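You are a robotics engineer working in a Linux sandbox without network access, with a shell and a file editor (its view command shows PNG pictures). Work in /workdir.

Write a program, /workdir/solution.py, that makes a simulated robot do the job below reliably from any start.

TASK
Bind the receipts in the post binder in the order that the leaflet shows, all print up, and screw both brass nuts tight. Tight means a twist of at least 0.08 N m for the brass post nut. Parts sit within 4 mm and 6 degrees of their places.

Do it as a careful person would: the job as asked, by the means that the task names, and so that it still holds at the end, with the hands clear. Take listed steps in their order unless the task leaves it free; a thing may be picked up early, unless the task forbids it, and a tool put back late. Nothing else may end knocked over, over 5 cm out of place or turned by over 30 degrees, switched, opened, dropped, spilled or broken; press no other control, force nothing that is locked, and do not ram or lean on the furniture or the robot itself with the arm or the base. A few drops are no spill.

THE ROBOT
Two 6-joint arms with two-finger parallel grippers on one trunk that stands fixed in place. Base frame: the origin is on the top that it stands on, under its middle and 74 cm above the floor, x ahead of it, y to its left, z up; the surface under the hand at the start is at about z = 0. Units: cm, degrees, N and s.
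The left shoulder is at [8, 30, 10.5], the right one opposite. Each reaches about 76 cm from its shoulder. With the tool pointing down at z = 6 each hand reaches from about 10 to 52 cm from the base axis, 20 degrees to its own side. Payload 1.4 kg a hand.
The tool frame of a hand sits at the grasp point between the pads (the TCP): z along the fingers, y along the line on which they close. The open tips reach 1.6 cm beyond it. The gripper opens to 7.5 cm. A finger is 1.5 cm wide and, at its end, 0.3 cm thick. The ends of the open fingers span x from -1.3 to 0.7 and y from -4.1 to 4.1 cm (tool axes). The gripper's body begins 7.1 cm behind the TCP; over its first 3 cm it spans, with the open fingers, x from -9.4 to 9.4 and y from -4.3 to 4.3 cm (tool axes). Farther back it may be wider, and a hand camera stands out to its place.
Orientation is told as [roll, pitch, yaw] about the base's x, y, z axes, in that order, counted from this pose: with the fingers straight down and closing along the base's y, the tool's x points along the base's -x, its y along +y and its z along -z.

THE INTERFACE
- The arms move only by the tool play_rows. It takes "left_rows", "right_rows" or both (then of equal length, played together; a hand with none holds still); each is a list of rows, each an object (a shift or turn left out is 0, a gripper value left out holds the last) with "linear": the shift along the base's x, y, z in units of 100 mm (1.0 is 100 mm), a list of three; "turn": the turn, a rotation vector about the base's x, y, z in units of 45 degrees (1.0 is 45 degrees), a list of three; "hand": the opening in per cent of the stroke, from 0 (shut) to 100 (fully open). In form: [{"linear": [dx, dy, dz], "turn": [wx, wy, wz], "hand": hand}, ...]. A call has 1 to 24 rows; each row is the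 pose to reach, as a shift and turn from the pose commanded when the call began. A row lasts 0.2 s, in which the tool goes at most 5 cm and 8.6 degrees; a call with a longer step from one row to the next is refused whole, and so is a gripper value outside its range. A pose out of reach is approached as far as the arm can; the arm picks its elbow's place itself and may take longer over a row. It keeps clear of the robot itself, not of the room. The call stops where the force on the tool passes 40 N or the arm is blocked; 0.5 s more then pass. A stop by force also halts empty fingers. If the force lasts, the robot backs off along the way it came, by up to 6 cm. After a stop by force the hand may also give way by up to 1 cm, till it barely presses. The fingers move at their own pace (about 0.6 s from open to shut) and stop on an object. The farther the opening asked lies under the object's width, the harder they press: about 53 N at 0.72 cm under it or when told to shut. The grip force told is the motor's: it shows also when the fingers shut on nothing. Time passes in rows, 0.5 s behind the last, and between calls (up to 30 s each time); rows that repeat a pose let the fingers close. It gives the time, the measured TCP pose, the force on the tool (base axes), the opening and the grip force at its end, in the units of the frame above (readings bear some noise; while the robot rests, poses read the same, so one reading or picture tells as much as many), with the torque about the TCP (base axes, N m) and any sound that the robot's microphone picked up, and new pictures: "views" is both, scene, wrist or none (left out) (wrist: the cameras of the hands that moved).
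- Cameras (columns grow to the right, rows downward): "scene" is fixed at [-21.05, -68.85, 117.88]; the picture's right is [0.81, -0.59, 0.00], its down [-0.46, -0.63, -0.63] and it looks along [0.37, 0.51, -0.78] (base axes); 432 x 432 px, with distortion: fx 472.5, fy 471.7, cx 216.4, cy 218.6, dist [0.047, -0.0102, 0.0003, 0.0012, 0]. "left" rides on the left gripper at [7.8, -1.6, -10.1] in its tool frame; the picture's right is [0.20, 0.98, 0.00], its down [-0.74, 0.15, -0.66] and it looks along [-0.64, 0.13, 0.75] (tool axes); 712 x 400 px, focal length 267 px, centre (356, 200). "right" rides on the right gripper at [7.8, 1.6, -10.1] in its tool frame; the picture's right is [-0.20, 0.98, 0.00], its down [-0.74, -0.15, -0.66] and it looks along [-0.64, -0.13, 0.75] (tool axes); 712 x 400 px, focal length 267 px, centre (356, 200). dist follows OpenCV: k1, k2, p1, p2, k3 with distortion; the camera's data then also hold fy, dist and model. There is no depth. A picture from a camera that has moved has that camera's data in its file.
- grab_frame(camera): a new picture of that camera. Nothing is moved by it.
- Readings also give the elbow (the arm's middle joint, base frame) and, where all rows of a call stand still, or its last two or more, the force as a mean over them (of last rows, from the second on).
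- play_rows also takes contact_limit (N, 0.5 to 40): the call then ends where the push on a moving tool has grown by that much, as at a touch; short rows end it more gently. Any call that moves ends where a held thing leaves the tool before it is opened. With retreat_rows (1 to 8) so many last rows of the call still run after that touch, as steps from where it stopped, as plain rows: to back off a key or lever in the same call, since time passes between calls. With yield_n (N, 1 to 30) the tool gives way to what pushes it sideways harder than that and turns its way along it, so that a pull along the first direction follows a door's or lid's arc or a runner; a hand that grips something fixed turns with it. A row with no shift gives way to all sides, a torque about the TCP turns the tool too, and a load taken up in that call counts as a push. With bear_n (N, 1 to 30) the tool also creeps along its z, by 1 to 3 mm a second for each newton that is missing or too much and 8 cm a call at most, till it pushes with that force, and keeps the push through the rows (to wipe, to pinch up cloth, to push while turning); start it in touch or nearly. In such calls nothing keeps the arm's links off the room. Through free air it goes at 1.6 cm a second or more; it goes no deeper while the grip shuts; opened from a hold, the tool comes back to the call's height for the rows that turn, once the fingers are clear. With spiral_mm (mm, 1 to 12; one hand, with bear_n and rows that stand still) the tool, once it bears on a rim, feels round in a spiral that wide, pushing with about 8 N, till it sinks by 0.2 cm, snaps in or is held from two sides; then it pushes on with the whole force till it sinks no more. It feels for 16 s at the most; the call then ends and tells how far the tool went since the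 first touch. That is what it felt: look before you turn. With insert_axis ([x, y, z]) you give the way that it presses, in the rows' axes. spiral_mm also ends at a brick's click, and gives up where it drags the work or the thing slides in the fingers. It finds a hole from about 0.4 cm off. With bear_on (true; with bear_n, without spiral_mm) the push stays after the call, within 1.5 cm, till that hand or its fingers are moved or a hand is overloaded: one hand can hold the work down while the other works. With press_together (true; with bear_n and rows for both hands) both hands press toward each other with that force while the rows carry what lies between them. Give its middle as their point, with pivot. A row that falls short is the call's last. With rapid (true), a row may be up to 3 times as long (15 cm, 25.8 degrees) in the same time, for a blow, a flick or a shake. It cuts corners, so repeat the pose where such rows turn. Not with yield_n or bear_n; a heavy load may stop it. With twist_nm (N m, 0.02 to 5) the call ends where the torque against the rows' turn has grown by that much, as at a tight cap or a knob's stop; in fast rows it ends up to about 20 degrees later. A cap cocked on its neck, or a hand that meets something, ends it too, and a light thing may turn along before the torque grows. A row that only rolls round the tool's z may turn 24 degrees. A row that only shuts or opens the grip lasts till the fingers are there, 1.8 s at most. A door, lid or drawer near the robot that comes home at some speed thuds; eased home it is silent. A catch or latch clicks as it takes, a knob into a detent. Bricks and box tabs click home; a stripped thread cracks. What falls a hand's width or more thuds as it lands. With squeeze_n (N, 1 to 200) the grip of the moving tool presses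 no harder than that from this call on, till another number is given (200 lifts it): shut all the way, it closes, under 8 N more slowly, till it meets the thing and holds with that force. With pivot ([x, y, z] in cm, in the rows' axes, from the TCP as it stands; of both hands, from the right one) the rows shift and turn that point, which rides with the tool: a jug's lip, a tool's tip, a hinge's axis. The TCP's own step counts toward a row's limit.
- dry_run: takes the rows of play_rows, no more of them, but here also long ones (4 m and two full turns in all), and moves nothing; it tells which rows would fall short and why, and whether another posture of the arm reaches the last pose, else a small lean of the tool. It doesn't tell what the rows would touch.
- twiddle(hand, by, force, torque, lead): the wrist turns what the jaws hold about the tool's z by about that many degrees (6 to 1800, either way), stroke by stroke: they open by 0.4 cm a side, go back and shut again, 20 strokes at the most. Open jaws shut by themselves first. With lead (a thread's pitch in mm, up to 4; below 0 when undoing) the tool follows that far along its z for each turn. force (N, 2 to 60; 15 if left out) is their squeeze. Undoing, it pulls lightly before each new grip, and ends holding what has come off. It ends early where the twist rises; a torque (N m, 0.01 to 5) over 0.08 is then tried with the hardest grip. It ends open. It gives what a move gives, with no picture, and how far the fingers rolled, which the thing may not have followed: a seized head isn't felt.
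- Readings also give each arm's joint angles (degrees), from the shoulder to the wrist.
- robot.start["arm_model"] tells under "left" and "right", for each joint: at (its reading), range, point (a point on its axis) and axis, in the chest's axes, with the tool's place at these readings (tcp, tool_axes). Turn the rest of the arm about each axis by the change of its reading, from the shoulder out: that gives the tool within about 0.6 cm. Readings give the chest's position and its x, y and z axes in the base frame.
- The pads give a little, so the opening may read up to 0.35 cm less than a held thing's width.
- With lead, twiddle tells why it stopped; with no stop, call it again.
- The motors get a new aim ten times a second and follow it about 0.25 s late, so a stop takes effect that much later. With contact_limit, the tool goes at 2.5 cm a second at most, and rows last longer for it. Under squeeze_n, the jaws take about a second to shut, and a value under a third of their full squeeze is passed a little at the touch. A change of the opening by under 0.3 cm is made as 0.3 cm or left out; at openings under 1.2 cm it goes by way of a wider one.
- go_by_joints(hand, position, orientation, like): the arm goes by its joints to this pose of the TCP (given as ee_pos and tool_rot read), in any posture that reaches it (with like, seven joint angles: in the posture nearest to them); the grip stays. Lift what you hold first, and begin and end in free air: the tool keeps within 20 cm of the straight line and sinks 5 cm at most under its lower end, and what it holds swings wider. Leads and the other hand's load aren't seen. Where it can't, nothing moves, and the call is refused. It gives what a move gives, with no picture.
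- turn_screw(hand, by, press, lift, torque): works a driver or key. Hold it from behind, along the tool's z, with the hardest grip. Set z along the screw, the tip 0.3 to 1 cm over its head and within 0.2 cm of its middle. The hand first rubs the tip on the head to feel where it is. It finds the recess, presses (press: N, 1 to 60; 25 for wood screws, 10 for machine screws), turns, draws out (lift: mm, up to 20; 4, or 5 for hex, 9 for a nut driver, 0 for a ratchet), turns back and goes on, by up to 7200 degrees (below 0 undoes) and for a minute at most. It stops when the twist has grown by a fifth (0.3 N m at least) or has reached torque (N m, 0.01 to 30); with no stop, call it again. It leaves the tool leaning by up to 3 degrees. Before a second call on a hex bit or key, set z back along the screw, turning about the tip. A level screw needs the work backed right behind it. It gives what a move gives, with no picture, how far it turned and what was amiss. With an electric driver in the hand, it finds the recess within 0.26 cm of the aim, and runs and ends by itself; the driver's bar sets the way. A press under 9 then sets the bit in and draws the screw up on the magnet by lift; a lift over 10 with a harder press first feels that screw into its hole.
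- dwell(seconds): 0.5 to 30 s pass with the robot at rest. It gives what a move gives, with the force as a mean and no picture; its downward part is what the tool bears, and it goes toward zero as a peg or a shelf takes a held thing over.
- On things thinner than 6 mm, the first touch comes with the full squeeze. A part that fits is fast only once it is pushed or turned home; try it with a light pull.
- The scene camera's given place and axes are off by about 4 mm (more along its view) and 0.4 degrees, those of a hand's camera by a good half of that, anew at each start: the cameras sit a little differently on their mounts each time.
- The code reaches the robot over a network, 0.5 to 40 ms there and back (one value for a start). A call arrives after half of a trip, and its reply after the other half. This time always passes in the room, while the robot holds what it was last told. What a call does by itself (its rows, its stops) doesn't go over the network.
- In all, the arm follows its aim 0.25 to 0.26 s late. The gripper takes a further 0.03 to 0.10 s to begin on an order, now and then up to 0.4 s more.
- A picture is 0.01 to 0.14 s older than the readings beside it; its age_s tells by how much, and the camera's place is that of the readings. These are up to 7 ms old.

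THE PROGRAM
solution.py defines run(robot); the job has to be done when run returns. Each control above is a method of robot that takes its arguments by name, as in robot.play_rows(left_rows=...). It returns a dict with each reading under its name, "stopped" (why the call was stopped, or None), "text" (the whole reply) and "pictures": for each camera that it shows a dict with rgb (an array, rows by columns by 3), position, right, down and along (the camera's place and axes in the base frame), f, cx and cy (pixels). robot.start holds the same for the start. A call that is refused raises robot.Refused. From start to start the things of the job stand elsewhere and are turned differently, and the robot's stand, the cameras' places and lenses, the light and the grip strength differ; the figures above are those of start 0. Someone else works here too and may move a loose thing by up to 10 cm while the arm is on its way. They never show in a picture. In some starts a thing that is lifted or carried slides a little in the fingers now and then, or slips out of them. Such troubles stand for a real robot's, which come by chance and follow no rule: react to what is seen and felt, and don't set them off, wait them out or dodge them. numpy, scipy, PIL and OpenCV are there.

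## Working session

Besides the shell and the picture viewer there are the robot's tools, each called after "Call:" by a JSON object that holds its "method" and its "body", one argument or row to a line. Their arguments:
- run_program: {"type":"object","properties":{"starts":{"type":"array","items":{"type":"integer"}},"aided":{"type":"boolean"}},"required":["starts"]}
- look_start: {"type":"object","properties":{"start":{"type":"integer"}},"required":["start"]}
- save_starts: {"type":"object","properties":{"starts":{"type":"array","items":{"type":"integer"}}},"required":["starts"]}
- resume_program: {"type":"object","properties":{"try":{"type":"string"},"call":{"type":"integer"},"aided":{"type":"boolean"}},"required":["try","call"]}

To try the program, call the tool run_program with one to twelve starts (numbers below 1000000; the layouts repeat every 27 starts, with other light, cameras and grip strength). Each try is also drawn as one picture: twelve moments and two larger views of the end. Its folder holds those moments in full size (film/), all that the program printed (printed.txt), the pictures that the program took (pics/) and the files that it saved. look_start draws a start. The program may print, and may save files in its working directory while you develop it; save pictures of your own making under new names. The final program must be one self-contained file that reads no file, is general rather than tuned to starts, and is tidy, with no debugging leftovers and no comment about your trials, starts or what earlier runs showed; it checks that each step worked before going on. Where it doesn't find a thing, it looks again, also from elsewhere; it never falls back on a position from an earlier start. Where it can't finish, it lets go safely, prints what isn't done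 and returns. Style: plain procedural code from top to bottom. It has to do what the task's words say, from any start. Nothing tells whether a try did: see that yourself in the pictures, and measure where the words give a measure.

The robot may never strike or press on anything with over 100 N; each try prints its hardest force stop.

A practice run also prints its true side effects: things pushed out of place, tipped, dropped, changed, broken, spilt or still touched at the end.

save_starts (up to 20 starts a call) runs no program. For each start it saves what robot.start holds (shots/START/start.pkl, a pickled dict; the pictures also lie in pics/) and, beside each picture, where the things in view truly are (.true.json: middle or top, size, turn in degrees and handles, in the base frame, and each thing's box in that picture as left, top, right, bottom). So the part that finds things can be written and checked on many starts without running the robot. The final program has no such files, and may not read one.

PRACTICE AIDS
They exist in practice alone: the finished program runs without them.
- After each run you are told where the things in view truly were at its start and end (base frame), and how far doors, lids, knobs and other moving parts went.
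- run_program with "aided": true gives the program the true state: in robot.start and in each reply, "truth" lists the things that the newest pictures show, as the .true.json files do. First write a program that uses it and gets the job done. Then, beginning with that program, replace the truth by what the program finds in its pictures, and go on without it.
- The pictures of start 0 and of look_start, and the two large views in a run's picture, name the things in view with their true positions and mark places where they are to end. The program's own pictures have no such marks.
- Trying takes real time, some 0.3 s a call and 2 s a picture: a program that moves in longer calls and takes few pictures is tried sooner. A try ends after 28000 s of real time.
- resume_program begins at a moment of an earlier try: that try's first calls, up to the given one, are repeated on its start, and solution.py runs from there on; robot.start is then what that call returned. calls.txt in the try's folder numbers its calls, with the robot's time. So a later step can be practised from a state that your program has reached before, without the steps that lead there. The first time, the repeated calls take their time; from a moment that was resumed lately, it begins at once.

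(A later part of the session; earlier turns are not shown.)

```bash
cd /workdir && cp solution_054.py solution.py && ls && cat runs/055_start815/notes.txt | head -50; cat runs/055_start815/printed.txt | head -50; cat r8.py
```

```text
__pycache__
bands.pkl
bands0.pkl
bands1.pkl
callof.py
colours.pkl
dev.py
dv.py
dv_old.py
e1.py
e2.py
e3.py
e4.py
e5.py
e6.py
e7.py
ed.py
fp_0.pkl
fp_1.pkl
fp_data.pkl
fv.py
hp_data.pkl
lastpics.py
lay.py
layouts
lint.py
mk
mkfinal
mont.py
nt
o1.txt
o2.txt
off1.py
off2.py
off3.py
p1.py
p10.py
p11.py
p12.py
p13.py
p14.py
p15.py
p16.py
p17.py
p18.py
p19.py
p2.py
p20.py
p21.py
p22.py
p23.py
p24.py
p3.py
p4.py
p5.py
p6.py
p7.py
p8.py
p9.py
pics
pics.py
picsel.py
picseq.py
r1.py
r2.py
r3.py
r4.py
r5.py
r6.py
r7.py
r8.py
rec_0.pkl
rec_1.pkl
runs
s1.py
s2.py
s3.py
s3p.py
s4.py
s5.py
shots
solution.py
solution_045.py
solution_051.py
solution_054.py
solution_before_tidy.py
src
src_031
src_033
src_034
src_036
src_037
src_038
src_044
src_045
src_051
src_v1
start0
strip_c.pkl
strip_data.pkl
strip_r0.pkl
strip_r1.pkl
stud_data.pkl
studs.pkl
sum.py
t1.py
t10.py
t100.py
t101.py
t102.py
t103.py
t104.py
t105.py
t106.py
t107.py
t108.py
t109.py
t11.py
t110.py
t111.py
t112.py
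t12.py
t13.py
t14.py
t15.py
t16.py
t17.py
t18.py
t19.py
t2.py
t20.py
t21.py
t22.py
t23.py
t24.py
t25.py
t26.py
t27.py
t28.py
t29.py
t3.py
t30.py
t31.py
t32.py
t33.py
t34.py
t35.py
t36.py
t37.py
t38.py
t39.py
t4.py
t40.py
t41.py
t42.py
t43.py
t44.py
t45.py
t46.py
t47.py
t48.py
t49.py
t5.py
t50.py
t51.py
t52.py
t53.py
t54.py
t55.py
t56.py
t57.py
t58.py
t59.py
t6.py
t60.py
t61.py
t62.py
t63.py
t64.py
t65.py
t66.py
t66o.py
t67.py
t68.py
t69.py
t7.py
t70.py
t71.py
t72.py
t73.py
t74.py
t75.py
t76.py
t77.py
t78.py
t79.py
t8.out
t8.py
t80.py
t81.py
t82.py
t83.py
t84.py
t85.py
t86.py
t87.py
t88.py
t89.py
t8a.out
t8b.out
t9.py
t90.py
t91.py
t92.py
t93.py
t94.py
t95.py
t96.py
t97.py
t98.py
t99.py
truths.py
u1.py
u2.py
u3.pkl
u3.py
u4.py
v
why.py
x1.py
x2.py
xlib.py
xv.py
[0 0s] mount left [-0.22 -0.05  0.29 -0.01 -0.16 -0.04]
[0 0s] mount right [-0.12  0.08 -0.23 -0.05 -0.28 -0.23]
[1 7s]    play l follow<slide<stand_ready True cmd [39.81 29.36 14.13] read-cmd [-0.09  0.05  0.07] dq [-0.09 -1.07  1.25 -0.98 -0.    0.01] F [-10.8, -0.4, -4.6]
[2 9s]    play l follow<travel<stand_ready True cmd [26.1  29.78 14.54] read-cmd [ 0.27 -0.11  0.02] dq [ 0.19  1.3  -1.08  0.59 -0.01  0.49] F [5.5, -0.9, 3.9]
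[3 10s]    play r follow<slide<stand_ready True cmd [ 39.72 -29.32  16.09] read-cmd [ 0.05 -0.07 -1.23] dq [-0.1   1.48  1.01 -0.6   0.04  0.  ] F [0.3, 0.5, -3.3]
[4 13s]    play r follow<travel<stand_ready True cmd [ 24.88 -29.82  14.73] read-cmd [0.09 0.2  0.23] dq [ 0.43  1.05 -1.26  1.1  -0.    0.83] F [5.1, 1.5, 4.2]
[5 16s]    play r follow<travel<make_way_for True cmd [ 17.12 -45.31  12.58] read-cmd [0.36 0.05 0.36] dq [ 0.41  0.2  -1.04  0.63 -0.55  0.34] F [2.4, -1.3, 3.3]
[6 18s]    play l follow<travel<look_at True cmd [35.92 27.08 12.83] read-cmd [-0.66  0.21 -0.06] dq [-0.75 -0.7   1.08  0.47 -0.73  0.42] F [-8.1, 1.4, -3.9]
[7 18s] grips 2
[8 24s]    play l follow<travel<close_in True cmd [61.76  0.78  8.96] read-cmd [-2.95  3.    1.28] dq [-0.07 -3.14 -0.45 11.38  3.11 -1.06] F [0.5, -3.6, 12.5]
[9 26s]    play l approach<close_in<pick True cmd [60.9   1.3   5.39] read-cmd [-2.09  2.18  4.55] dq [ 0.59 -4.72 -2.19  9.87  4.5  -1.59] F [-2.5, -3.5, 18.8]
[10 26s] close second nut [-1.07 -0.27  0.  ] [0. 0. 0.] 
[11 29s]    play l approach<pick<run True cmd [59.75  1.3  -0.94] read-cmd [-1.1   2.14 10.33] dq [ 1.38 -9.56 -3.69 11.35  8.92 -2.78] F [-15.9, 2.4, 26.9]
[12 32s]    play l approach<pick<run True cmd [59.71  1.81 -1.36] read-cmd [-1.05  1.65 10.51] dq [ 1.48 -9.7  -3.79 11.02  7.94 -2.68] F [-18.0, 3.1, 26.4]
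[13 34s]    play l approach<pick<run True cmd [59.85  2.07 -1.36] read-cmd [-1.18  1.43 10.35] dq [ 1.7  -9.5  -3.91 11.19  7.89 -2.66] F [-21.0, 4.3, 24.3]
[13 34s] gripped [-1.28  2.43  6.64] F [-21.0, 4.3, 24.3] T [0.83, 0.11, 0.47] w 4.65 g 3.6
[13 34s] Traceback (most recent call last):
  File "solution.py", line 2063, in run
    pick(hand, name, grip)
    ~~~~^^^^^^^^^^^^^^^^^^
  File "solution.py", line 1374, in pick
    raise Trouble("the fingers do not get down beside it")
<run_path>.Trouble: the fingers do not get down beside it

[13 34s] end
_play = play
def play(hand, commands, opening=None, again=True, **options):
    import sys
    r = _play(hand, commands, opening, again, **options); R = room['robot']
    want = forward(hand, commands[-1]); d = (read_pose(R.last, hand) - want)[:3, 3]
    f = sys._getframe(1); who = f.f_code.co_name + '<' + f.f_back.f_code.co_name + '<' + f.f_back.f_back.f_code.co_name
    say('   play', hand[0], who, r, 'cmd', want[:3, 3], 'read-cmd', d, 'dq', arms[hand]['q'] - commands[-1], 'F', R.last[hand + '_ft_force'])
    return r
def run(robot):
    try:
        R = Spy(robot); prepare(R); attempt(stand_ready); attempt(survey, ['board'])
        name = 'second nut'; hand = 'left'
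        for n in NUTS: things.pop(n, None)
        things[name] = lying(61, 2, 1.3, 0)
        bound[:] = []
        opts = [g for g in grips_for_moving(name) if g[1] == hand]
        say('grips', len(opts))
        grip = opts[0][2]
        pick(hand, name, grip)
        lay_down(hand, shift(z=fingertip_depth(hand)) @ lying(41, 4, 1.3, yaw_of(tool_pose(hand) @ arms[hand]['grasped']) - 8) @ inverse(arms[hand]['grasped']))
        say(R.last['text'])
        look_at(hand, np.array([33, 27, 1.0]))
        for _ in range(2):
            pick(hand, name, grip_on(name, 0, 8))
            lay_down(hand, shift(z=-1.5) @ arms[hand]['took at'])
            look_at(hand, np.array([33, 27, 1.0]))
    except Exception: say(traceback.format_exc())
    finally: say('end')
```

```bash
cd /workdir && cat src/a_core.py
```

```text
"""Binds the receipts in the post binder.  Units: cm, degrees, N.  Poses are 4 x 4 matrices."""
import itertools

import cv2
import numpy as np
from scipy.spatial.transform import Rotation

# ---------------------------------------------------------------- the robot

SIDE = {"left": 1, "right": -1}
DOWN = np.diag([-1.0, 1.0, -1.0, 1.0])
LIMITS = np.array([[-148, 173], [-88, 118], [2, 175], [-88, 88], [2, 178], [-118, 118]], float)
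LAG = np.array([0.3, 1.0, 1.0, 0.8, 0.85, 0.9])  # how far friction keeps a joint behind its command
SLACK = np.array([0.25, 0.08, 0.08, 0.15, 0.3, 0.2])  # play between a motor and its link
RUN_UP = np.array([1.0, 1.5, 2.0, -2.1, 2.5, 2.0])  # joint steps that together lower the tool about straight
FINGER_END = 1.6
FINGER_MIDDLE = -0.2

arms = {}
room = {}


class Trouble(Exception):
    """A step did not work."""


# ---------------------------------------------------------------- geometry

def shift(x=0.0, y=0.0, z=0.0):
    pose = np.eye(4)
    pose[:3, 3] = x, y, z
    return pose


def turn(x=0.0, y=0.0, z=0.0):
    pose = np.eye(4)
    pose[:3, :3] = cv2.Rodrigues(np.radians([x, y, z]))[0]
    return pose


def nudge(step):
    return shift(*step[:3]) @ turn(*step[3:])


def turn_of(pose):
    return Rotation.from_matrix(pose[:3, :3]).as_rotvec(degrees=True)


def yaw_of(pose):
    return np.degrees(np.arctan2(pose[1, 0], pose[0, 0]))


def wrap(angle):
    return (angle + 180) % 360 - 180


def inverse(pose):
    return np.linalg.inv(pose)


def carry(pose, points):
    return np.asarray(points) @ pose[:3, :3].T + pose[:3, 3]


def carry_each(poses, points):
    return np.asarray(points) @ poses[..., :3, :3].swapaxes(-1, -2) + poses[..., None, :3, 3]


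def apart(first, second):
    """How far two poses are from each other, seen from above."""
    return np.linalg.norm((first - second)[..., :2, 3], axis=-1)


def lying(x, y, z, yaw):
    return shift(x, y, z) @ turn(z=yaw)


def levelled(pose, z):
    return lying(pose[0, 3], pose[1, 3], z, yaw_of(pose))


def slopes(function, at, step=1e-3):
    """The value of a vector function and its Jacobian."""
    value = function(at)
    return value, np.stack([(function(at + step * unit) - value) / step for unit in np.eye(len(at))], axis=-1)


# ---------------------------------------------------------------- kinematics

def links(hand, q):
    """The frames of the elbow, the wrist's pitch joint and the tool."""
    side = SIDE[hand]
    elbow = shift(6, 30 * side, 10.5) @ turn(z=-side * q[0]) @ shift(x=2) @ turn(y=q[1]) @ shift(z=26.4)
    wrist = elbow @ turn(y=q[2]) @ shift(-6, 0, 24.5) @ turn(y=q[3])
    tool = wrist @ shift(z=7.4) @ turn(x=-side * (q[4] - 90)) @ turn(z=-side * q[5]) @ shift(4.4, 0, 16.63)
    return elbow, wrist, tool


def forward(hand, q):
    return links(hand, q)[2]


def backward(hand, pose):
    """The joint angles for a tool pose, or for each of many.  Where the arm is too short, the elbow's is far past its end."""
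    side = SIDE[hand]
    x, y, z = (pose[..., :3, :] @ [-4.4, 0, -16.63, 1] - [6, 30 * side, 10.5]).T
    ahead, left, up = (pose[..., row, :3].T for row in range(3))
    swing = np.arctan2(y, x)
    radial, across = ahead * np.cos(swing) + left * np.sin(swing), left * np.cos(swing) - ahead * np.sin(swing)
    sideways, pitch = np.arcsin(np.clip(-across[2], -1, 1)), np.arctan2(radial[2], up[2]) % (2 * np.pi)
    out, rise = np.hypot(x, y) - 2 - 7.4 * np.sin(pitch), z - 7.4 * np.cos(pitch)
    upper, fore = 26.4, np.hypot(6, 24.5)
    cosine = (out ** 2 + rise ** 2 - upper ** 2 - fore ** 2) / (2 * upper * fore)
    bend = np.arccos(np.clip(cosine, -1, 1)) - (cosine > 1)
    shoulder = np.arctan2(out, rise) - np.arctan2(fore * np.sin(bend), upper + fore * cosine)
    elbow = bend + np.arctan2(6, 24.5)
    sine, cosine = np.sin(pitch), np.cos(pitch)
    roll = np.arctan2(across[0] * np.cos(sideways) + (radial[0] * sine + up[0] * cosine) * np.sin(sideways), radial[0] * cosine - up[0] * sine)
    return np.degrees([-side * swing, shoulder, elbow, pitch - shoulder - elbow, np.pi / 2 - side * sideways, -side * roll]).T


def tool_pose(hand):
    """Where the tool truly is: its readings with the offsets that the pictures have shown."""
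    return forward(hand, arms[hand]["q"] + arms[hand]["offset"])


def joints_for(hand, pose):
    """The joint readings at which the tool is truly at this pose."""
    return backward(hand, pose) - arms[hand]["offset"]


def leeway(q):
    """How many degrees the joints are from their ends, and the elbow from being straight."""
    return np.minimum(np.minimum(q - LIMITS[:, 0], LIMITS[:, 1] - q).min(axis=-1), (q[..., 2] - 22) / 3)


# ---------------------------------------------------------------- moving

def read_pose(reply, hand):
    pose = shift(*reply[hand + "_ee_pos"])
    pose[:3, :3] = Rotation.from_euler("xyz", reply[hand + "_tool_rot"], degrees=True).as_matrix()
    return pose @ DOWN


def take_readings(reply):
    for hand, arm in arms.items():
        arm["q"] = backward(hand, read_pose(reply, hand))
        arm["width"], arm["squeeze"] = reply[hand + "_gripper_width"], reply[hand + "_grasp_force"]


def start_arms(robot):
    room["robot"] = robot
    for hand, side in SIDE.items():
        mount = shift(7.81, -1.61 * side, -10.09)
        mount[:3, :3] = [[0.2030 * side, -0.7386, -0.6428], [0.9792, 0.1531 * side, 0.1332 * side], [0, -0.6565, 0.7543]]
        arms[hand] = dict(aim=read_pose(robot.start, hand), bias=np.zeros(6), offset=np.zeros(6),
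                          doubt=np.eye(6) * 2.0 ** 2, mount=mount, cast=np.zeros(2), holds=None)
    take_readings(robot.start)
    for arm in arms.values():
        arm["seen_at"] = arm["q"]


def row_to(hand, aim):
    last = arms[hand]["aim"]
    return {"linear": ((aim - last)[:3, 3] / 10).tolist(), "turn": (turn_of(aim @ inverse(last)) / 45).tolist()}


def play(hand, commands, opening=None, again=True, **options):
    """Sends the joint commands as rows; once more if a force from before stops the very first.  False if they were cut short."""
    arm = arms[hand]
    aims = [arm["aim"]]
    for command in commands:
        first, last = aims[-1], forward(hand, np.clip(command, LIMITS[:, 0] + 0.7, LIMITS[:, 1] - 0.7))
        way, rotation = last[:3, 3] - first[:3, 3], turn_of(last @ inverse(first))
        count = int(max(np.linalg.norm(way) / 4.9, np.linalg.norm(rotation) / 8.4)) + 1
        for part in np.arange(1, count + 1) / count:
            aims.append(turn(*rotation * part) @ first)
            aims[-1][:3, 3] = first[:3, 3] + way * part
    for begin in range(1, len(aims), 24):
        fingers = {} if opening is None else {"hand": float(np.clip(opening / 7.5 * 100, 0, 100))}
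        rows = [dict(row_to(hand, aim), **fingers) for aim in aims[begin:begin + 24]]
        reply = room["robot"].play_rows(**{hand + "_rows": rows}, **options)
        take_readings(reply)
        arm["aim"], arm["stopped by"] = aims[begin:begin + 24][-1], reply["stopped"] or ""
        if reply["stopped"] or "out of reach" in reply["text"]:
            arm["aim"] = read_pose(reply, hand)
            at_once = begin == 1 and "in row 1 " in arm["stopped by"] and "force" in arm["stopped by"]
            return again and at_once and play(hand, commands, opening, False, **options)
    return True


def follow(hand, path, opening=None, **options):
    """Moves through joint readings, with each joint's command ahead by what its friction takes."""
    arm = arms[hand]
    last, push, commands = arm["q"], np.zeros(6), []
    for q in path:
        moves = np.abs(q - last) > 0.12
        push, last = np.where(moves, np.sign(q - last), push), np.where(moves, q, last)
        commands.append(q + arm["bias"] + push * LAG)
    return play(hand, commands + commands[-1:], opening, **options)


def joint_line(hand, first, last):
    """Steps from one set of joint angles to another, slow at both ends."""
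    a, b = forward(hand, first), forward(hand, last)
    size = max(np.linalg.norm((a - b)[:3, 3]) / 3.0, np.abs(last - first).max() / 5.5)
    count = int(size + min(size, 1.0)) + 1
    parts = np.arange(1, count + 1) / count
    return [first + (last - first) * part for part in (parts + parts ** 2 * (3 - 2 * parts)) / 2]


def reaching(hand, pose):
    q = joints_for(hand, pose)
    if leeway(q) < -2:
        raise Trouble("a pose is out of reach")
    return q


def slide(hand, pose, opening=None, step=1.5):
    """Takes the tool straight to a pose near by."""
    first = tool_pose(hand)
    way, rotation = pose[:3, 3] - first[:3, 3], turn_of(pose @ inverse(first))
    count = int(max(np.linalg.norm(way), np.linalg.norm(rotation) / 3) / step) + 1
    path = []
    for part in np.arange(1, count + 1) / count:
        between = turn(*rotation * part) @ first
        between[:3, 3] = first[:3, 3] + way * part
        path.append(reaching(hand, between))
    if not follow(hand, path, opening):
        raise Trouble("a move was stopped")


def approach(hand, q, opening=None, learn=0.5):
    """Comes down on these joint readings with every joint going the same way as always, which takes up its play."""
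    arm = arms[hand]
    lag = np.sign(RUN_UP) * LAG
    run_up = [q - RUN_UP - lag] * 3 + [q + lag - RUN_UP * left for left in (1, 0.65, 0.35, 0.15, 0, 0, 0)]
    if not play(hand, [command + arm["bias"] for command in run_up], opening):
        raise Trouble("a move was stopped")
    arm["bias"] = np.clip(arm["bias"] + learn * (q - arm["q"]), -1.5, 1.5)


def shoulder_turn(hand, q, depth):
    """The turn of the shoulder alone that lowers the tool by so much."""
    unit = np.eye(6)[1]
    return unit * depth / (forward(hand, q) - forward(hand, q + unit))[2, 3]


def dip(hand, depth):
    """Lowers the tool by the shoulder alone, so that the other joints stay where friction holds them."""
    arm = arms[hand]
    change = shoulder_turn(hand, arm["q"], depth)
    change += np.sign(change) * LAG
    play(hand, [arm["q"] + arm["bias"] + change * part for part in (0.2, 0.4, 0.6, 0.8, 1, 1)])


def set_fingers(hand, opening, squeeze=200):
    play(hand, [backward(hand, arms[hand]["aim"])], opening, squeeze_n=squeeze)
```

```bash
cd /workdir && ls runs/054_start815 | head; cat runs/054_start815/printed.txt | head -40; sed -n 600,640p runs/054_start815/calls.txt | cut -c1-420
```

```text
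calls.txt
film
film.png
pics
printed.txt
solution.py
second nut - another grip is needed
second nut - it is not over the stud
second nut - it is not over the stud
second nut - the binder is not to be seen
second nut - the binder is not to be seen
second nut - the binder is not to be seen
second nut - the binder is not to be seen
second nut - the binder is not to be seen
second nut - the binder is not to be seen
second nut - the binder is not to be seen
second nut - the binder is not to be seen
Not done: second nut is not on the posts
600 1163.1 s play_rows
601 1164.5 s play_rows
602 1165.4 s play_rows
603 1171.3 s play_rows
604 1176.4 s play_rows
605 1176.5 s grab_frame
606 1179.6 s play_rows
607 1182.1 s play_rows
608 1182.1 s grab_frame
609 1184.8 s play_rows
610 1187.5 s play_rows
611 1190.3 s play_rows
612 1191.2 s play_rows
613 1192.5 s play_rows
614 1192.6 s grab_frame
615 1197.2 s play_rows
616 1199.7 s play_rows
617 1201.1 s play_rows
618 1202.4 s play_rows
619 1206.4 s play_rows
620 1209.0 s play_rows
621 1209.0 s grab_frame
622 1212.5 s play_rows
623 1215.0 s play_rows
624 1215.1 s grab_frame
625 1217.7 s play_rows
626 1220.3 s play_rows
627 1222.8 s play_rows
628 1223.9 s play_rows
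629 1225.5 s play_rows
630 1225.5 s grab_frame
631 1229.0 s play_rows
632 1229.0 s grab_frame
633 1231.7 s play_rows
634 1234.3 s play_rows
635 1236.8 s play_rows
636 1239.3 s play_rows
637 1241.1 s play_rows
638 1242.8 s play_rows
639 1244.6 s play_rows
640 1246.3 s play_rows
```

```bash
cd /workdir && cat src/d_plan.py
```

```text
# ---------------------------------------------------------------- ways through the room

BOARD_TOP = SHAPES["board"]["size"][2]
CRUISE = 13.5
# A finger flares towards its root.  Points on its outline: x, its thickness there, and z.
FINGER = [(0.6, 0.2, FINGER_END), (-1, 0.2, FINGER_END), (0.6, 1.3, -2.5), (-3.2, 1.3, -2), (-5.3, 1.7, -4), (-7.4, 2.1, -5.4), (-9.4, 2.3, -6.2)]
PALM = np.array([(x, y, -7.1) for x in (-9.4, -6, -3, 0, 3) for y in (-4.3, -2.1, 0, 2.1, 4.3)]
                + [(x, y, z) for x, z in ((9.4, -8.7), (10.8, -10.4), (6.2, -11.5), (-9.4, -10.5)) for y in (-3.8, 0, 3.8)])
WRIST_MOTOR = np.array([-12.9, 0, -14.1])
PILLARS = [(6, 30, 7.4, 17), (6, -30, 7.4, 17), (0, 0, 6.0, 200)]  # the robot's own shoulders and trunk: x, y, radius, height


def gripper(opening=7.5):
    """Points on the gripper and between its fingers, in the tool's frame."""
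    return np.vstack([PALM, [(x, part * (opening / 2 + thickness), z) for x, thickness, z in FINGER for part in (-1, -0.5, 0, 0.5, 1)]])


def shoulder_of(hand):
    return np.array([6.0, 30 * SIDE[hand]])


def other_than(hand):
    return "left" if hand == "right" else "right"


def bearing_of(hand, point):
    """The direction of a point from a shoulder, and its distance."""
    x, y = point[:2] - shoulder_of(hand)
    return np.degrees(np.arctan2(y, x)), np.hypot(x, y)


def nearest_hand(point):
    return min(SIDE, key=lambda hand: abs(bearing_of(hand, point)[1] - 24))


def stack_height():
    """The height of what is on the posts, above the board."""
    return sum(shape_of(name)["size"][2] for name in bound if name not in NUTS)


def footprint(name):
    length, width, height = shape_of(name)["size"]
    ends = (-length / 2, length / 2 + 1.4 * ("card" in name))
    return np.array([(x, y, -height) for x in np.linspace(*ends, 7) for y in (-width / 2, 0, width / 2)])


def gap_to(points, pose, name):
    """How far, seen from above, a set of points, or each of many, is from a thing."""
    shape = shape_of(name)
    local = carry(inverse(pose), points)[..., :2] - [shape["middle"], 0]
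    return (np.abs(local) - np.array(shape["size"][:2]) / 2).max(axis=-1).min(axis=-1)


def leaflet_gap(points):
    """How far to the side of the leaflets those of a set of points are that reach behind their faces."""
    x, y, z = np.moveaxis(points, -1, 0)
    aside = y - room["middle"] if "middle" in room else 0 * y
    gaps = np.min([np.abs(aside) - LEAFLET_HALF, aside - RIGHT_END + 6, LEFT_END + 8 - aside], axis=0)
    return np.where(x > LEAFLET_FOOT - 0.5 + z / 2, gaps, np.inf).min(axis=-1)


def binder_gap(points):
    """How far to the side of the binder's stack and posts those of a set of points are that do not pass above them."""
    along, across, up = np.moveaxis(carry(inverse(things["board"]), points), -1, 0)
    to_stack = np.where(up < stack_height() + 1, np.maximum(np.abs(along - 0.7) - 7.3, np.abs(across) - 2.8), np.inf)
    to_posts = np.where(up < POST_TOP + 0.3, np.hypot(np.abs(along) - 4, across - 1.7) - 1.7, np.inf)
    return np.minimum(to_stack, to_posts).min(axis=-1)


def is_clear(points, floor=-1.0, margin=0.3):
    """Whether a set of points, or each of many, keeps off the table, the robot itself, the leaflets and the binder."""
    x, y, z = np.moveaxis(points, -1, 0)
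    hit = z < floor
    for middle_x, middle_y, radius, height in PILLARS:
        hit |= (np.hypot(x - middle_x, y - middle_y) < radius) & (z < height)
    return ~hit.any(axis=-1) & (leaflet_gap(points) > margin - 1) & ("board" not in things or binder_gap(points) > margin)


def body_gap(hand, tools):
    """For a tool pose, or for each of many, how much room the gripper and its camera have beside the arm's foot and the trunk."""
    way = carry_each(tools, [(-4.4, 0, -5.2), (10.2, 0, -9.1)]) - [5.8, 30 * SIDE[hand], 0]
    to_foot = (np.linalg.norm(np.maximum(np.abs(way) - [0, 2.1, 8.6], 0), axis=-1) - [13.9, 6.9]).min(axis=-1)
    return np.minimum(to_foot, np.linalg.norm(tools[..., :2, :] @ [-2.9, 0, -7.1, 1], axis=-1) - 10.3)


def is_allowed(hand, tool, margin=0.7):
    """Whether the robot would come down on a pose beside its trunk, of which it keeps clear, even if it were so much nearer."""
    outward, first = tool[:2, 3], arms[hand]["q"]
    if np.linalg.norm(outward) > 21:
        return True
    nearer = shift(*-margin * outward / np.linalg.norm(outward)) @ tool
    low, high = joints_for(hand, nearer), joints_for(hand, shift(z=4.5) @ nearer)
    for last in (low + np.sign(RUN_UP) * LAG, low - RUN_UP - np.sign(RUN_UP) * LAG, high - RUN_UP):
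        rows = [row_to(hand, forward(hand, first + (last - first) * part)) for part in (0.33, 0.67, 1)]
        answer = room["robot"].dry_run(**{hand + "_rows": rows})["text"]
        if "robot's body" in answer and "no clear posture" in answer:
            return False
    return True


def leaned(hand, pose):
    """The pose, with the fingers tilted away from the shoulder as far as it takes to reach it; or None."""
    outward = bearing_of(hand, pose[:3, 3])[0]
    for lean in range(0, 42, 2):
        tilted = turn(z=outward) @ turn(y=-lean) @ turn(z=-outward) @ pose
        tilted[:3, 3] = pose[:3, 3]
        if leeway(joints_for(hand, tilted)) > 1.5:
            return tilted
    return None


def raised(hand, q, height, furthest):
    """Joint readings for the tool at this height above where it is at q, drawn in as far as need be."""
    pose = forward(hand, q + arms[hand]["offset"])
    outward = pose[:2, 3] - shoulder_of(hand)
    radius = np.linalg.norm(outward)
    for inward in np.arange(max(radius - furthest, 0), 45, 2.0):
        higher = leaned(hand, shift(*-outward / radius * inward, max(height - pose[2, 3], 0)) @ pose)
        if higher is not None and np.linalg.norm(turn_of(higher @ inverse(pose))) < 5 + inward:
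            return joints_for(hand, higher)
    return q


def travel(hand, pose, opening=None):
    """Takes the tool to a pose in free air, by the lowest way that keeps it and what it holds clear of things."""
    arm = arms[hand]
    first, last = arm["q"], reaching(hand, pose)
    points = gripper() if arm["holds"] is None else np.vstack([gripper(), carry(arm["grasped"], footprint(arm["holds"]))])
    up, down = (raised(hand, q, CRUISE, 99) for q in (first, last))
    out, back = (raised(hand, q, CRUISE + 1, 30) for q in (first, last))
    ways = []
    for stops in ([], [down], [up], [up, down], [up, out, back, down]):
        corners = [first, *stops, last]
        path = [q for a, b in zip(corners, corners[1:]) if np.abs(a - b).max() > 0.01 for q in joint_line(hand, a, b)]
        ways.append((sum(not is_clear(carry(forward(hand, q + arm["offset"]), points), floor=2.8, margin=2.5) for q in path[1:-2]), path))
    if not follow(hand, min(ways, key=lambda way: way[0])[1], opening):
        raise Trouble("a move was stopped")


def facing(hand, bearing, radius, height, lean=0):
    """The pose with the tool at this bearing and distance from the shoulder."""
    return shift(*shoulder_of(hand), height) @ turn(z=bearing) @ shift(x=radius) @ turn(y=-lean) @ DOWN


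def make_way_for(hand):
    """Moves the other arm aside."""
    other = other_than(hand)
    beside = SIDE[other] * room.get("middle", 0) + 25
    aside = leaned(other, facing(other, SIDE[other] * np.clip(np.degrees(np.arctan2(beside, 19)), 0, 70), 19, 13))
    if np.linalg.norm((tool_pose(other) - aside)[:3, 3]) > 5:
        travel(other, aside)


def look_at(hand, point, height=1.0):
    """Takes a picture from where a point at this height shows best: just short of the shut fingers, or else beside them."""
    bearing, choices = bearing_of(hand, point)[0], []
    for swing, radius in [(0, radius) for radius in range(16, 56, 2)] + [(-30, 16), (30, 16)]:
        pose = leaned(hand, facing(hand, bearing + swing, radius, 12.5 + height / 5, -10 * (radius < 18)))
        if pose is not None and ((swing, radius) == (0, 16) or is_clear(carry(shift(x=2) @ pose, gripper(0)), margin=2.5)):
            _, down, along = carry(inverse(pose @ arms[hand]["mount"]), [*point[:2], height])
            miss = abs(np.degrees(np.arctan2(down, along)) + 19)
            choices.append((9 + miss / 5 if swing else miss, pose))
    make_way_for(hand)
    travel(hand, min(choices, key=lambda choice: choice[0])[1], opening=0)
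    return look(hand)


def likely_place(name):
    """Where to look first: where a thing was lost, else on its side of the binder."""
    aside = 0 if name in ("board", "strip") else -24 if kind_of(name) in ("bundle", "nut") else 28
    return room["lost at"].get(name, np.array([36, room.get("middle", 0) + aside]))


def shows_place(view, place):
    """Whether a picture shows the table round a place from near by."""
    points = circle(np.array([*place, 1]), 5, 6)[0]
    return np.linalg.norm(view["pose"][:3, 3] - [*place, 1]) < 34 and sample(view["clear"], pixels(view, points)[None]).mean() > 0.8


def survey(wanted, most=30):
    """Looks over the table until it is known where these things are: first at promising places and at those not yet shown.

    After each search in vain, it looks from other places."""
    visited, views, stagger = [], [], np.array([(0, 0), (6, 6), (-6, -6)])[len(room["vain searches"]) % 3]
    for _ in range(most):
        sought = [name for name in missing() if name in wanted]
        if not sought:
            return
        grid = [np.array([x, room.get("middle", 0) + y]) for x in (16, 30, 45, 58) for y in range(-44, 45, 11)]
        places = [(place, 0) for place in grid if in_work_area(place)]
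        places += [(room["lost at"][name], 50) for name in sought if name in room["lost at"]]
        places += [(place, promise) for kind, point, place, promise in room["hints"] if kind in map(kind_of, sought)
                   and all(gap_to(point[None], pose, name) > 0.5 for name, pose in things.items())]
        choices = []
        for place, promise in places:
            if all(np.linalg.norm(place - other) > 4.5 for other in visited):
                far = min(np.linalg.norm(place - likely_place(name)) for name in sought)
                choices.append((0.6 * far + 15 * sum(shows_place(view, place) for view in views) - promise, place))
        if not choices:
            return
        visited.append(min(choices, key=lambda choice: choice[0])[1])
        room["hints"] = [hint for hint in room["hints"] if np.linalg.norm(hint[2] - visited[-1]) > 4.5]
        views.append(look_at(nearest_hand(visited[-1]), visited[-1] + stagger))
        take_stock(views[-1])


def seek(name):
    survey([name])
    if name not in things:
        room["vain searches"].append(name)
        raise Trouble("the " + name + " is not to be found")


# ---------------------------------------------------------------- choosing a grip

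LEANS = (0, 8, 16, 24, 32, 38, 42, -5, -10, -20)
RELAY = 16  # what laying a thing down on its way costs, in the units of strain


def opening_for(name):
    return min(shape_of(name)["size"][1] + 2.4, 7.5)


def grip_on(name, spin, lean, along=0.0):
    """The tool's pose in a thing's frame.  It leans about the line on which the fingers close."""
    depth = shape_of(name)["depth"] - (0 if name in NUTS else 0.75 * abs(np.sin(np.radians(lean))))
    return shift(along, 0, -depth) @ turn(z=spin) @ turn(y=-lean) @ DOWN @ shift(-FINGER_MIDDLE, 0, -FINGER_END)


def spins_for(name):
    """The ways round in which the hand can take a thing, as far as they differ."""
    return (0, 180) if len(shape_of(name)["spins"]) == 1 else (0,)


def alike(name, poses):
    """For a pose, or for each of many, the poses in which a thing looks the same."""
    return poses[..., None, :, :] @ np.array([turn(z=spin) for spin in shape_of(name)["spins"]])


def strain(hand, name, poses, grip, lifts=(0, 3), at_binder=False, least=3.0, slack=0.0):
    """How awkward a thing is to hold with this grip at each of these poses and so far above them; infinite if it can't be."""
    tools, opening = poses @ grip, opening_for(name)
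    q, body = joints_for(hand, tools), carry_each(tools, gripper(opening))
    room_left = np.min([leeway(joints_for(hand, shift(z=lift) @ tools)) for lift in lifts], axis=0)
    to_robot, to_leaflet, to_table = body_gap(hand, tools), leaflet_gap(body), body[..., :len(PALM), 2].min(axis=-1)
    towards_trunk = np.maximum(q[..., 0] - 70, 0) * (np.linalg.norm(tools[..., :2, 3] - shoulder_of(hand), axis=-1) > 25)
    cost = 60 / np.clip(room_left, 1, 20) + np.abs(q[..., 5]) / 50 + towards_trunk
    cost += 12 * np.maximum(3.5 - to_robot, 0) + 6 * np.maximum(3.5 - to_leaflet, 0)
    possible = (room_left > least) & (to_robot > -slack) & (to_leaflet > -0.7) & (towards_trunk < 9 + 2 * slack)
    if not at_binder:
        tips = carry_each(tools, [(x, side * (opening / 2 + 0.3), FINGER_END) for x in (-1, 0.6) for side in (-1, 1)])
        to_others, to_binder = np.min([gap_to(tips, things[other], other) for other in things if other != name], axis=0), binder_gap(body)
        cost += 60 * np.clip(0.6 - to_others, 0, 1) + 8 * np.maximum(3.5 - to_table, 0) + 20 * np.maximum(1.5 - to_binder, 0)
        possible &= to_binder > -0.3
    if name in NUTS and not at_binder:
        eyes = (shift(z=4.5) @ tools @ arms[hand]["mount"])[..., :3, 3]
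        cost -= 30 * np.minimum(binder_gap(np.linspace(poses[..., :3, 3], eyes, 16, axis=-2)), 0)  # the binder would hide it
    return np.where(possible, cost, np.inf)


def easiest(hand, name, pose, grip, **options):
    """The least strain of a grip among the poses that are like this one, and that pose."""
    poses = alike(name, pose)
    costs = strain(hand, name, poses, grip, **options)
    return costs.min(), poses[costs.argmin()]


def way_to_take(hand, name, grip, margin=0.7, **options):
    """The least strain of a grip on a thing as it lies, among the ways round that the robot allows, and the thing's pose for that."""
    poses = alike(name, things[name])
    costs = strain(hand, name, poses, grip, **options)
    for index in np.argsort(costs, kind="stable"):
        if costs[index] < np.inf and is_allowed(hand, poses[index] @ grip, margin):
            return costs[index], poses[index]
    return np.inf, None


def setbacks(name, hand, grip):
    """What it costs that a grip has failed before."""
    return 12 * sum(failed[:2] == (name, hand) and np.allclose(failed[2], grip) for failed in room["failed"])


def seat_of(name):
    """A thing's pose in the binder's frame when it has gone down the posts; a nut's when it starts on its stud."""
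    if name in NUTS:
        return shift(*POSTS[NUTS.index(name)]) @ shift(z=POST_TOP - BOARD_TOP + 0.85)
    return shift(0, 1.7 * (name == "strip"), stack_height() + shape_of(name)["size"][2])


def rise_to_tips(name):
    """How far above its seat a thing is when it touches the tips of the studs."""
    return POST_TOP - BOARD_TOP + shape_of(name)["size"][2] - seat_of(name)[2, 3]


def grips_for_binder(name):
    """The grips with which a hand can put a thing on the posts: cost, hand, grip and the thing's pose on the binder."""
    choices = []
    for hand in SIDE:
        binder = arms[hand].get("binder", things["board"])
        for spin in spins_for(name):
            for lean in LEANS:
                grip = grip_on(name, spin, lean)
                cost, pose = easiest(hand, name, binder @ seat_of(name), grip, lifts=(0.3, rise_to_tips(name) + 1.6), at_binder=True, least=4)
                cost += abs(lean) / 2 + lean ** 2 / 40 + 40 * (name in NUTS and lean > 16) + setbacks(name, hand, grip)
                if cost < np.inf:
                    choices.append((cost, hand, grip, inverse(binder) @ pose))
    return sorted(choices, key=lambda choice: choice[0])


def grips_for_moving(name):
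    """The grips with which a hand can lift a thing from where it lies: cost, hand and grip.  At need, it is taken askew."""
    length, width, _ = shape_of(name)["size"]
    choices = []
    for skews, alongs in ((0,), (0, -0.2, 0.2, -0.37, 0.37)), ((0, -9, 9, -18, 18), (0, -0.3, 0.3, -0.42, 0.42)):
        ways = list(itertools.product(LEANS, np.array([0] if name in NUTS else alongs) * length, skews if width > 5 else [0]))
        for hand, spin in itertools.product(SIDE, spins_for(name)):
            grips = [(abs(lean) / 3 + 2 * abs(along) + abs(skew) / 2, grip_on(name, spin + skew, lean, along)) for lean, along, skew in ways]
            grips = [(cost + easiest(hand, name, things[name], grip)[0] + setbacks(name, hand, grip), hand, grip) for cost, grip in grips]
            grips = sorted([choice for choice in grips if choice[0] < np.inf], key=lambda choice: choice[0])
            choices += itertools.islice((choice for choice in grips if way_to_take(hand, name, choice[2])[0] < np.inf), 4)
        if any(cost < 40 for cost, _, _ in choices):
            break
    return choices


def free_spots(name, near):
    """Poses on the bare table where a thing could be laid down, and for each the cost of its narrowness and its distance from a point."""
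    others = [(pose, other) for other, pose in things.items() if other != name] + [(pose, "cover") for pose in room["rests"].values()]
    others += [(shift(*point), NUTS[0]) for point in room["clutter"]]
    yaws = range(0, 360 // len(shape_of(name)["spins"]), 20)
    spots = np.array([shift(x, room["middle"] + y, shape_of(name)["size"][2]) for x in range(12, 51, 2) for y in range(-48, 21, 2)])
    spots = (spots[:, None] @ np.array([turn(z=yaw) for yaw in yaws])).reshape(-1, 4, 4)
    points = carry_each(spots, footprint(name))
    gap = np.min([gap_to(points, *other) for other in others], axis=0)
    free = is_clear(points) & (gap > 1.4) & (points[..., 0].min(axis=-1) > 9) & (points[..., 0].max(axis=-1) < LEAFLET_FOOT - 2)
    return spots[free], 4 * np.maximum(4.5 - gap[free], 0) + 0.1 * np.linalg.norm(spots[free, :2, 3] - near, axis=1)


def clutter_at(view, name, spot):
    """The points on and round a spot for a thing at which the picture shows something else than the table or that thing."""
    length, width, height = shape_of(name)["size"]
    ahead = length / 2 + 1.4 * ("card" in name)
    points = carry(spot, [(x, y, 0.8 - height) for x in np.arange(-length / 2 - 0.6, ahead + 0.7, 0.4)
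                          for y in np.arange(-width / 2 - 0.8, width / 2 + 0.9, 0.4)])
    at = pixels(view, points)[None]
    taken = np.max([sample(likeness(view, colour), at)[0] for colour in [*HUES, "brass"]], axis=0) > 0.75
    return points[taken & (sample(view["clear"], at)[0] > 0.99) & (gap_to(points[:, None], things[name], name) > 2.5)]


def plan_relay(name, binder_grips):
    """The cost, hand, grip and spot with which to move a thing on its way to the binder.  The cost is infinite if there is none."""
    spots, narrowness = free_spots(name, things[name][:2, 3])

    def holding(hand, grip, least):
        return strain(hand, name, alike(name, spots), grip, least=least)

    onward = narrowness + np.min([cost + holding(hand, grip, 6).min(axis=1) for cost, hand, grip, _ in binder_grips[:5]], axis=0)
    plain = [holding(hand, grip_on(name, spin, lean), 6).min(axis=1) for hand in SIDE for spin in spins_for(name) for lean in (0, 16)]
    again = np.min([costs + (costs + onward).min(initial=np.inf) for costs in plain], axis=0)
    onward = np.minimum(onward, narrowness + again + RELAY)
    best = (np.inf, None, None, None)
    for cost, hand, grip in grips_for_moving(name) if len(spots) else []:
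        costs = cost + holding(hand, grip, 4) + onward[:, None] + RELAY
        for index in np.argsort(costs, axis=None, kind="stable")[:40]:
            spot = alike(name, spots).reshape(-1, 4, 4)[index]
            if costs.flat[index] < best[0] and is_allowed(hand, spot @ grip):
                best = (costs.flat[index], hand, grip, spot)
    return best


def plan_binding(name, binder_grips):
    """The cost, hand, grip and seat with which to put a thing straight on the posts."""
    plans = [(cost + way_to_take(hand, name, grip)[0], hand, grip, seat) for cost, hand, grip, seat in binder_grips]
    return min(plans, key=lambda plan: plan[0])
```

```bash
cd /workdir && cat mk mkfinal; cat dev.py | head -120
```

```text
#!/bin/bash
cd /workdir; cat src/[a-e]_*.py dev.py "$@" > solution.py; python3 -m py_compile solution.py
#!/usr/bin/env python3
import glob,re,py_compile
text=''.join(open(f).read() for f in sorted(glob.glob('/workdir/src/[a-e]_*.py')))
text=''.join(l for l in text.splitlines(True) if not re.match(r'\s*note\(',l))
assert 'note(' not in text.replace('Notes','')
open('/workdir/solution.py','w').write(text)
py_compile.compile('/workdir/solution.py',doraise=True)
print(len(text.splitlines()),'lines')


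# ---- DEV
import pickle, time, traceback, json
FIRST = {}
np.set_printoptions(precision=2, suppress=True, linewidth=200)
TRUTH = {}
LOG = []
T0 = time.time()
LIMIT = 5400
class Enough(Exception): pass
class Spy:
    def __init__(s, r):
        s.r = r; s.Refused = r.Refused; s.start = r.start; s.n = 0; s.note(r.start); s.last = r.start
    def note(s, reply):
        for t in reply.get('truth') or []:
            if 'nut' not in t['name']: TRUTH[t['name']] = t
        for t in reply.get('truth') or []:
            key = (t['name'], len([k for k in FIRST if k[0] == t['name'] and np.linalg.norm(np.subtract(FIRST[k]['centre'], t['centre'])) > 1]) if 'nut' in t['name'] else 0)
            if key not in FIRST and not room.get('moved'): FIRST[key] = t; json.dump(list(FIRST.values()), open('layout.json', 'w'))
        if reply.get('truth'):
            TRUTH['nuts'] = [t for t in reply['truth'] if 'nut' in t['name']]
    def __getattr__(s, name):
        def call(**k):
            if time.time() - T0 > LIMIT: raise Enough()
            reply = getattr(s.r, name)(**k); s.n += 1; s.note(reply)
            if name not in ('grab_frame', 'dry_run'): s.last = reply
            extra = [l for l in reply['text'].split('\n') if not l.startswith(('left_', 'right_', 'chest', 'time_s', 'stops so far')) and 'joints allow' not in l]
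            if name not in ('grab_frame', 'dry_run') and (extra or reply['stopped']) and 'torque grew' not in reply['text']: say('   !!', name, reply['stopped'], extra)
            return reply
        return call
OUT = open('notes.txt', 'w')
def say(*a):
    R = room.get('robot'); print('[%d %.0fs]' % (R.n, R.last['time_s']) if R else '', *a, file=OUT, flush=True)
_look = look
def look(hand):
    import sys
    v = _look(hand); a = arms[hand]
    LOG.append(dict(n=room['robot'].n, hand=hand, q=v['q'], offset=a['offset'].copy(), doubt=a['doubt'].copy(), width=a['width'], tag=sys._getframe(1).f_code.co_name, truth=dict(TRUTH),
                    things=dict(things), bound=list(bound), holds=a['holds'], grasped=a.get('grasped'), binder=a.get('binder'), mount=a['mount']))
    if len(LOG) % 10 == 0: pickle.dump(LOG, open('log.pkl', 'wb'))
    return v
def tname(name):
    return {'board': 'binder back board', 'cover': 'binder front cover', 'strip': 'steel clamp strip'}.get(name, name.replace(' card', ' tab card').replace(' bundle', ' banded receipt bundle'))
def show(name):
    if 'nut' in name: return ' '.join(f"N{t['centre']} y{t['yaw']} t{t['tilt']} z{t['foot_top_z']}" for t in TRUTH.get('nuts', []))
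    t = TRUTH.get(tname(name)); return f"T{t['centre'][:2]} y{t['yaw']} t{t['tilt']} z{t['foot_top_z']}" if t else ''
def pp(p): return f"{p[:3,3]} {turn_of(p @ DOWN if p[2,2] < 0 else p)}"
def force(hand):
    r = room['robot'].last; return f"F {r[hand+'_ft_force']} T {r[hand+'_torque']} w {r[hand+'_gripper_width']} g {r[hand+'_grasp_force']}"
def note(tag, name, *a):
    if tag in ('top', 'held'):
        e = inverse(a[1]) @ a[0]['pose']; say(tag, name, 'ag %.2f seen %.2f' % (a[0]['agree'], a[0]['seen']), 'd', pp(e), show(name), show('board') if tag == 'top' and name != 'board' else '')
    elif tag in ('plan', 'relay'):
        g = a[1]; say('==', tag, name, a[0], 'flip' if g[0, 0] > 0 else 'straight', 'lean %.0f' % np.degrees(np.arcsin(g[0, 2] * -np.sign(g[0, 0]))), 'along %.0f' % g[0, 3], pp(a[2]), 'from', pp(things[name]), *a[3:])
    elif tag == 'dip':
        say(tag, a[0], 'exp', a[1], 'gap %.2f sunk %.2f' % a[2:4], force(a[4]) if name in NUTS + ['strip'] else '')
    elif tag == 'checkpoint': checkpoint()
    elif tag == 'stroke':
        h = a[0]; q = arms[h]['q']; say(tag, a[1], 'turns %.2f' % room['turns'][name], 'z %.2f' % a[2][2], 'at', np.abs(np.array(a[3]) - q).sum(axis=1).argmin() + 1, 'of', len(a[3]), force(h), show('board'))
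    elif tag == 'close':
        say(tag, name, None if a[0] is None else pp(inverse(a[1]) @ a[0]), show(name))
    elif tag == 'gripped':
        say(tag, (tool_pose(a[1]) - a[0])[:3, 3], force(a[1]))
    elif tag == 'pressed down': say(tag, (tool_pose(a[0]) - a[1])[:3, 3], force(a[0]))
    elif tag == 'lowered':
        h = [h for h in arms if arms[h]['holds']][0]; say(tag, (tool_pose(h) - a[0])[:3, 3], force(h))
    else: say(tag, name, *[pp(x) if getattr(x, 'shape', 0) == (4, 4) else np.round(x, 2) if not isinstance(x, str) else x for x in a])
def checkpoint():
    pickle.dump((arms, things, bound, tight, {k: v for k, v in room.items() if k != 'robot'}), open('state_%d.pkl' % room['robot'].n, 'wb'))
def restore(robot, run, n):
    start_arms(Spy(robot)); room['robot'].n = n
    a, t, b, ti, r = pickle.load(open(f'/workdir/runs/{run}/state_{n}.pkl', 'rb')); arms.update(a); things.update(t); bound[:] = b; tight[:] = ti; room.update({'vain searches': [], 'turns': dict.fromkeys(NUTS, 0.0)}); room.update(r)
```

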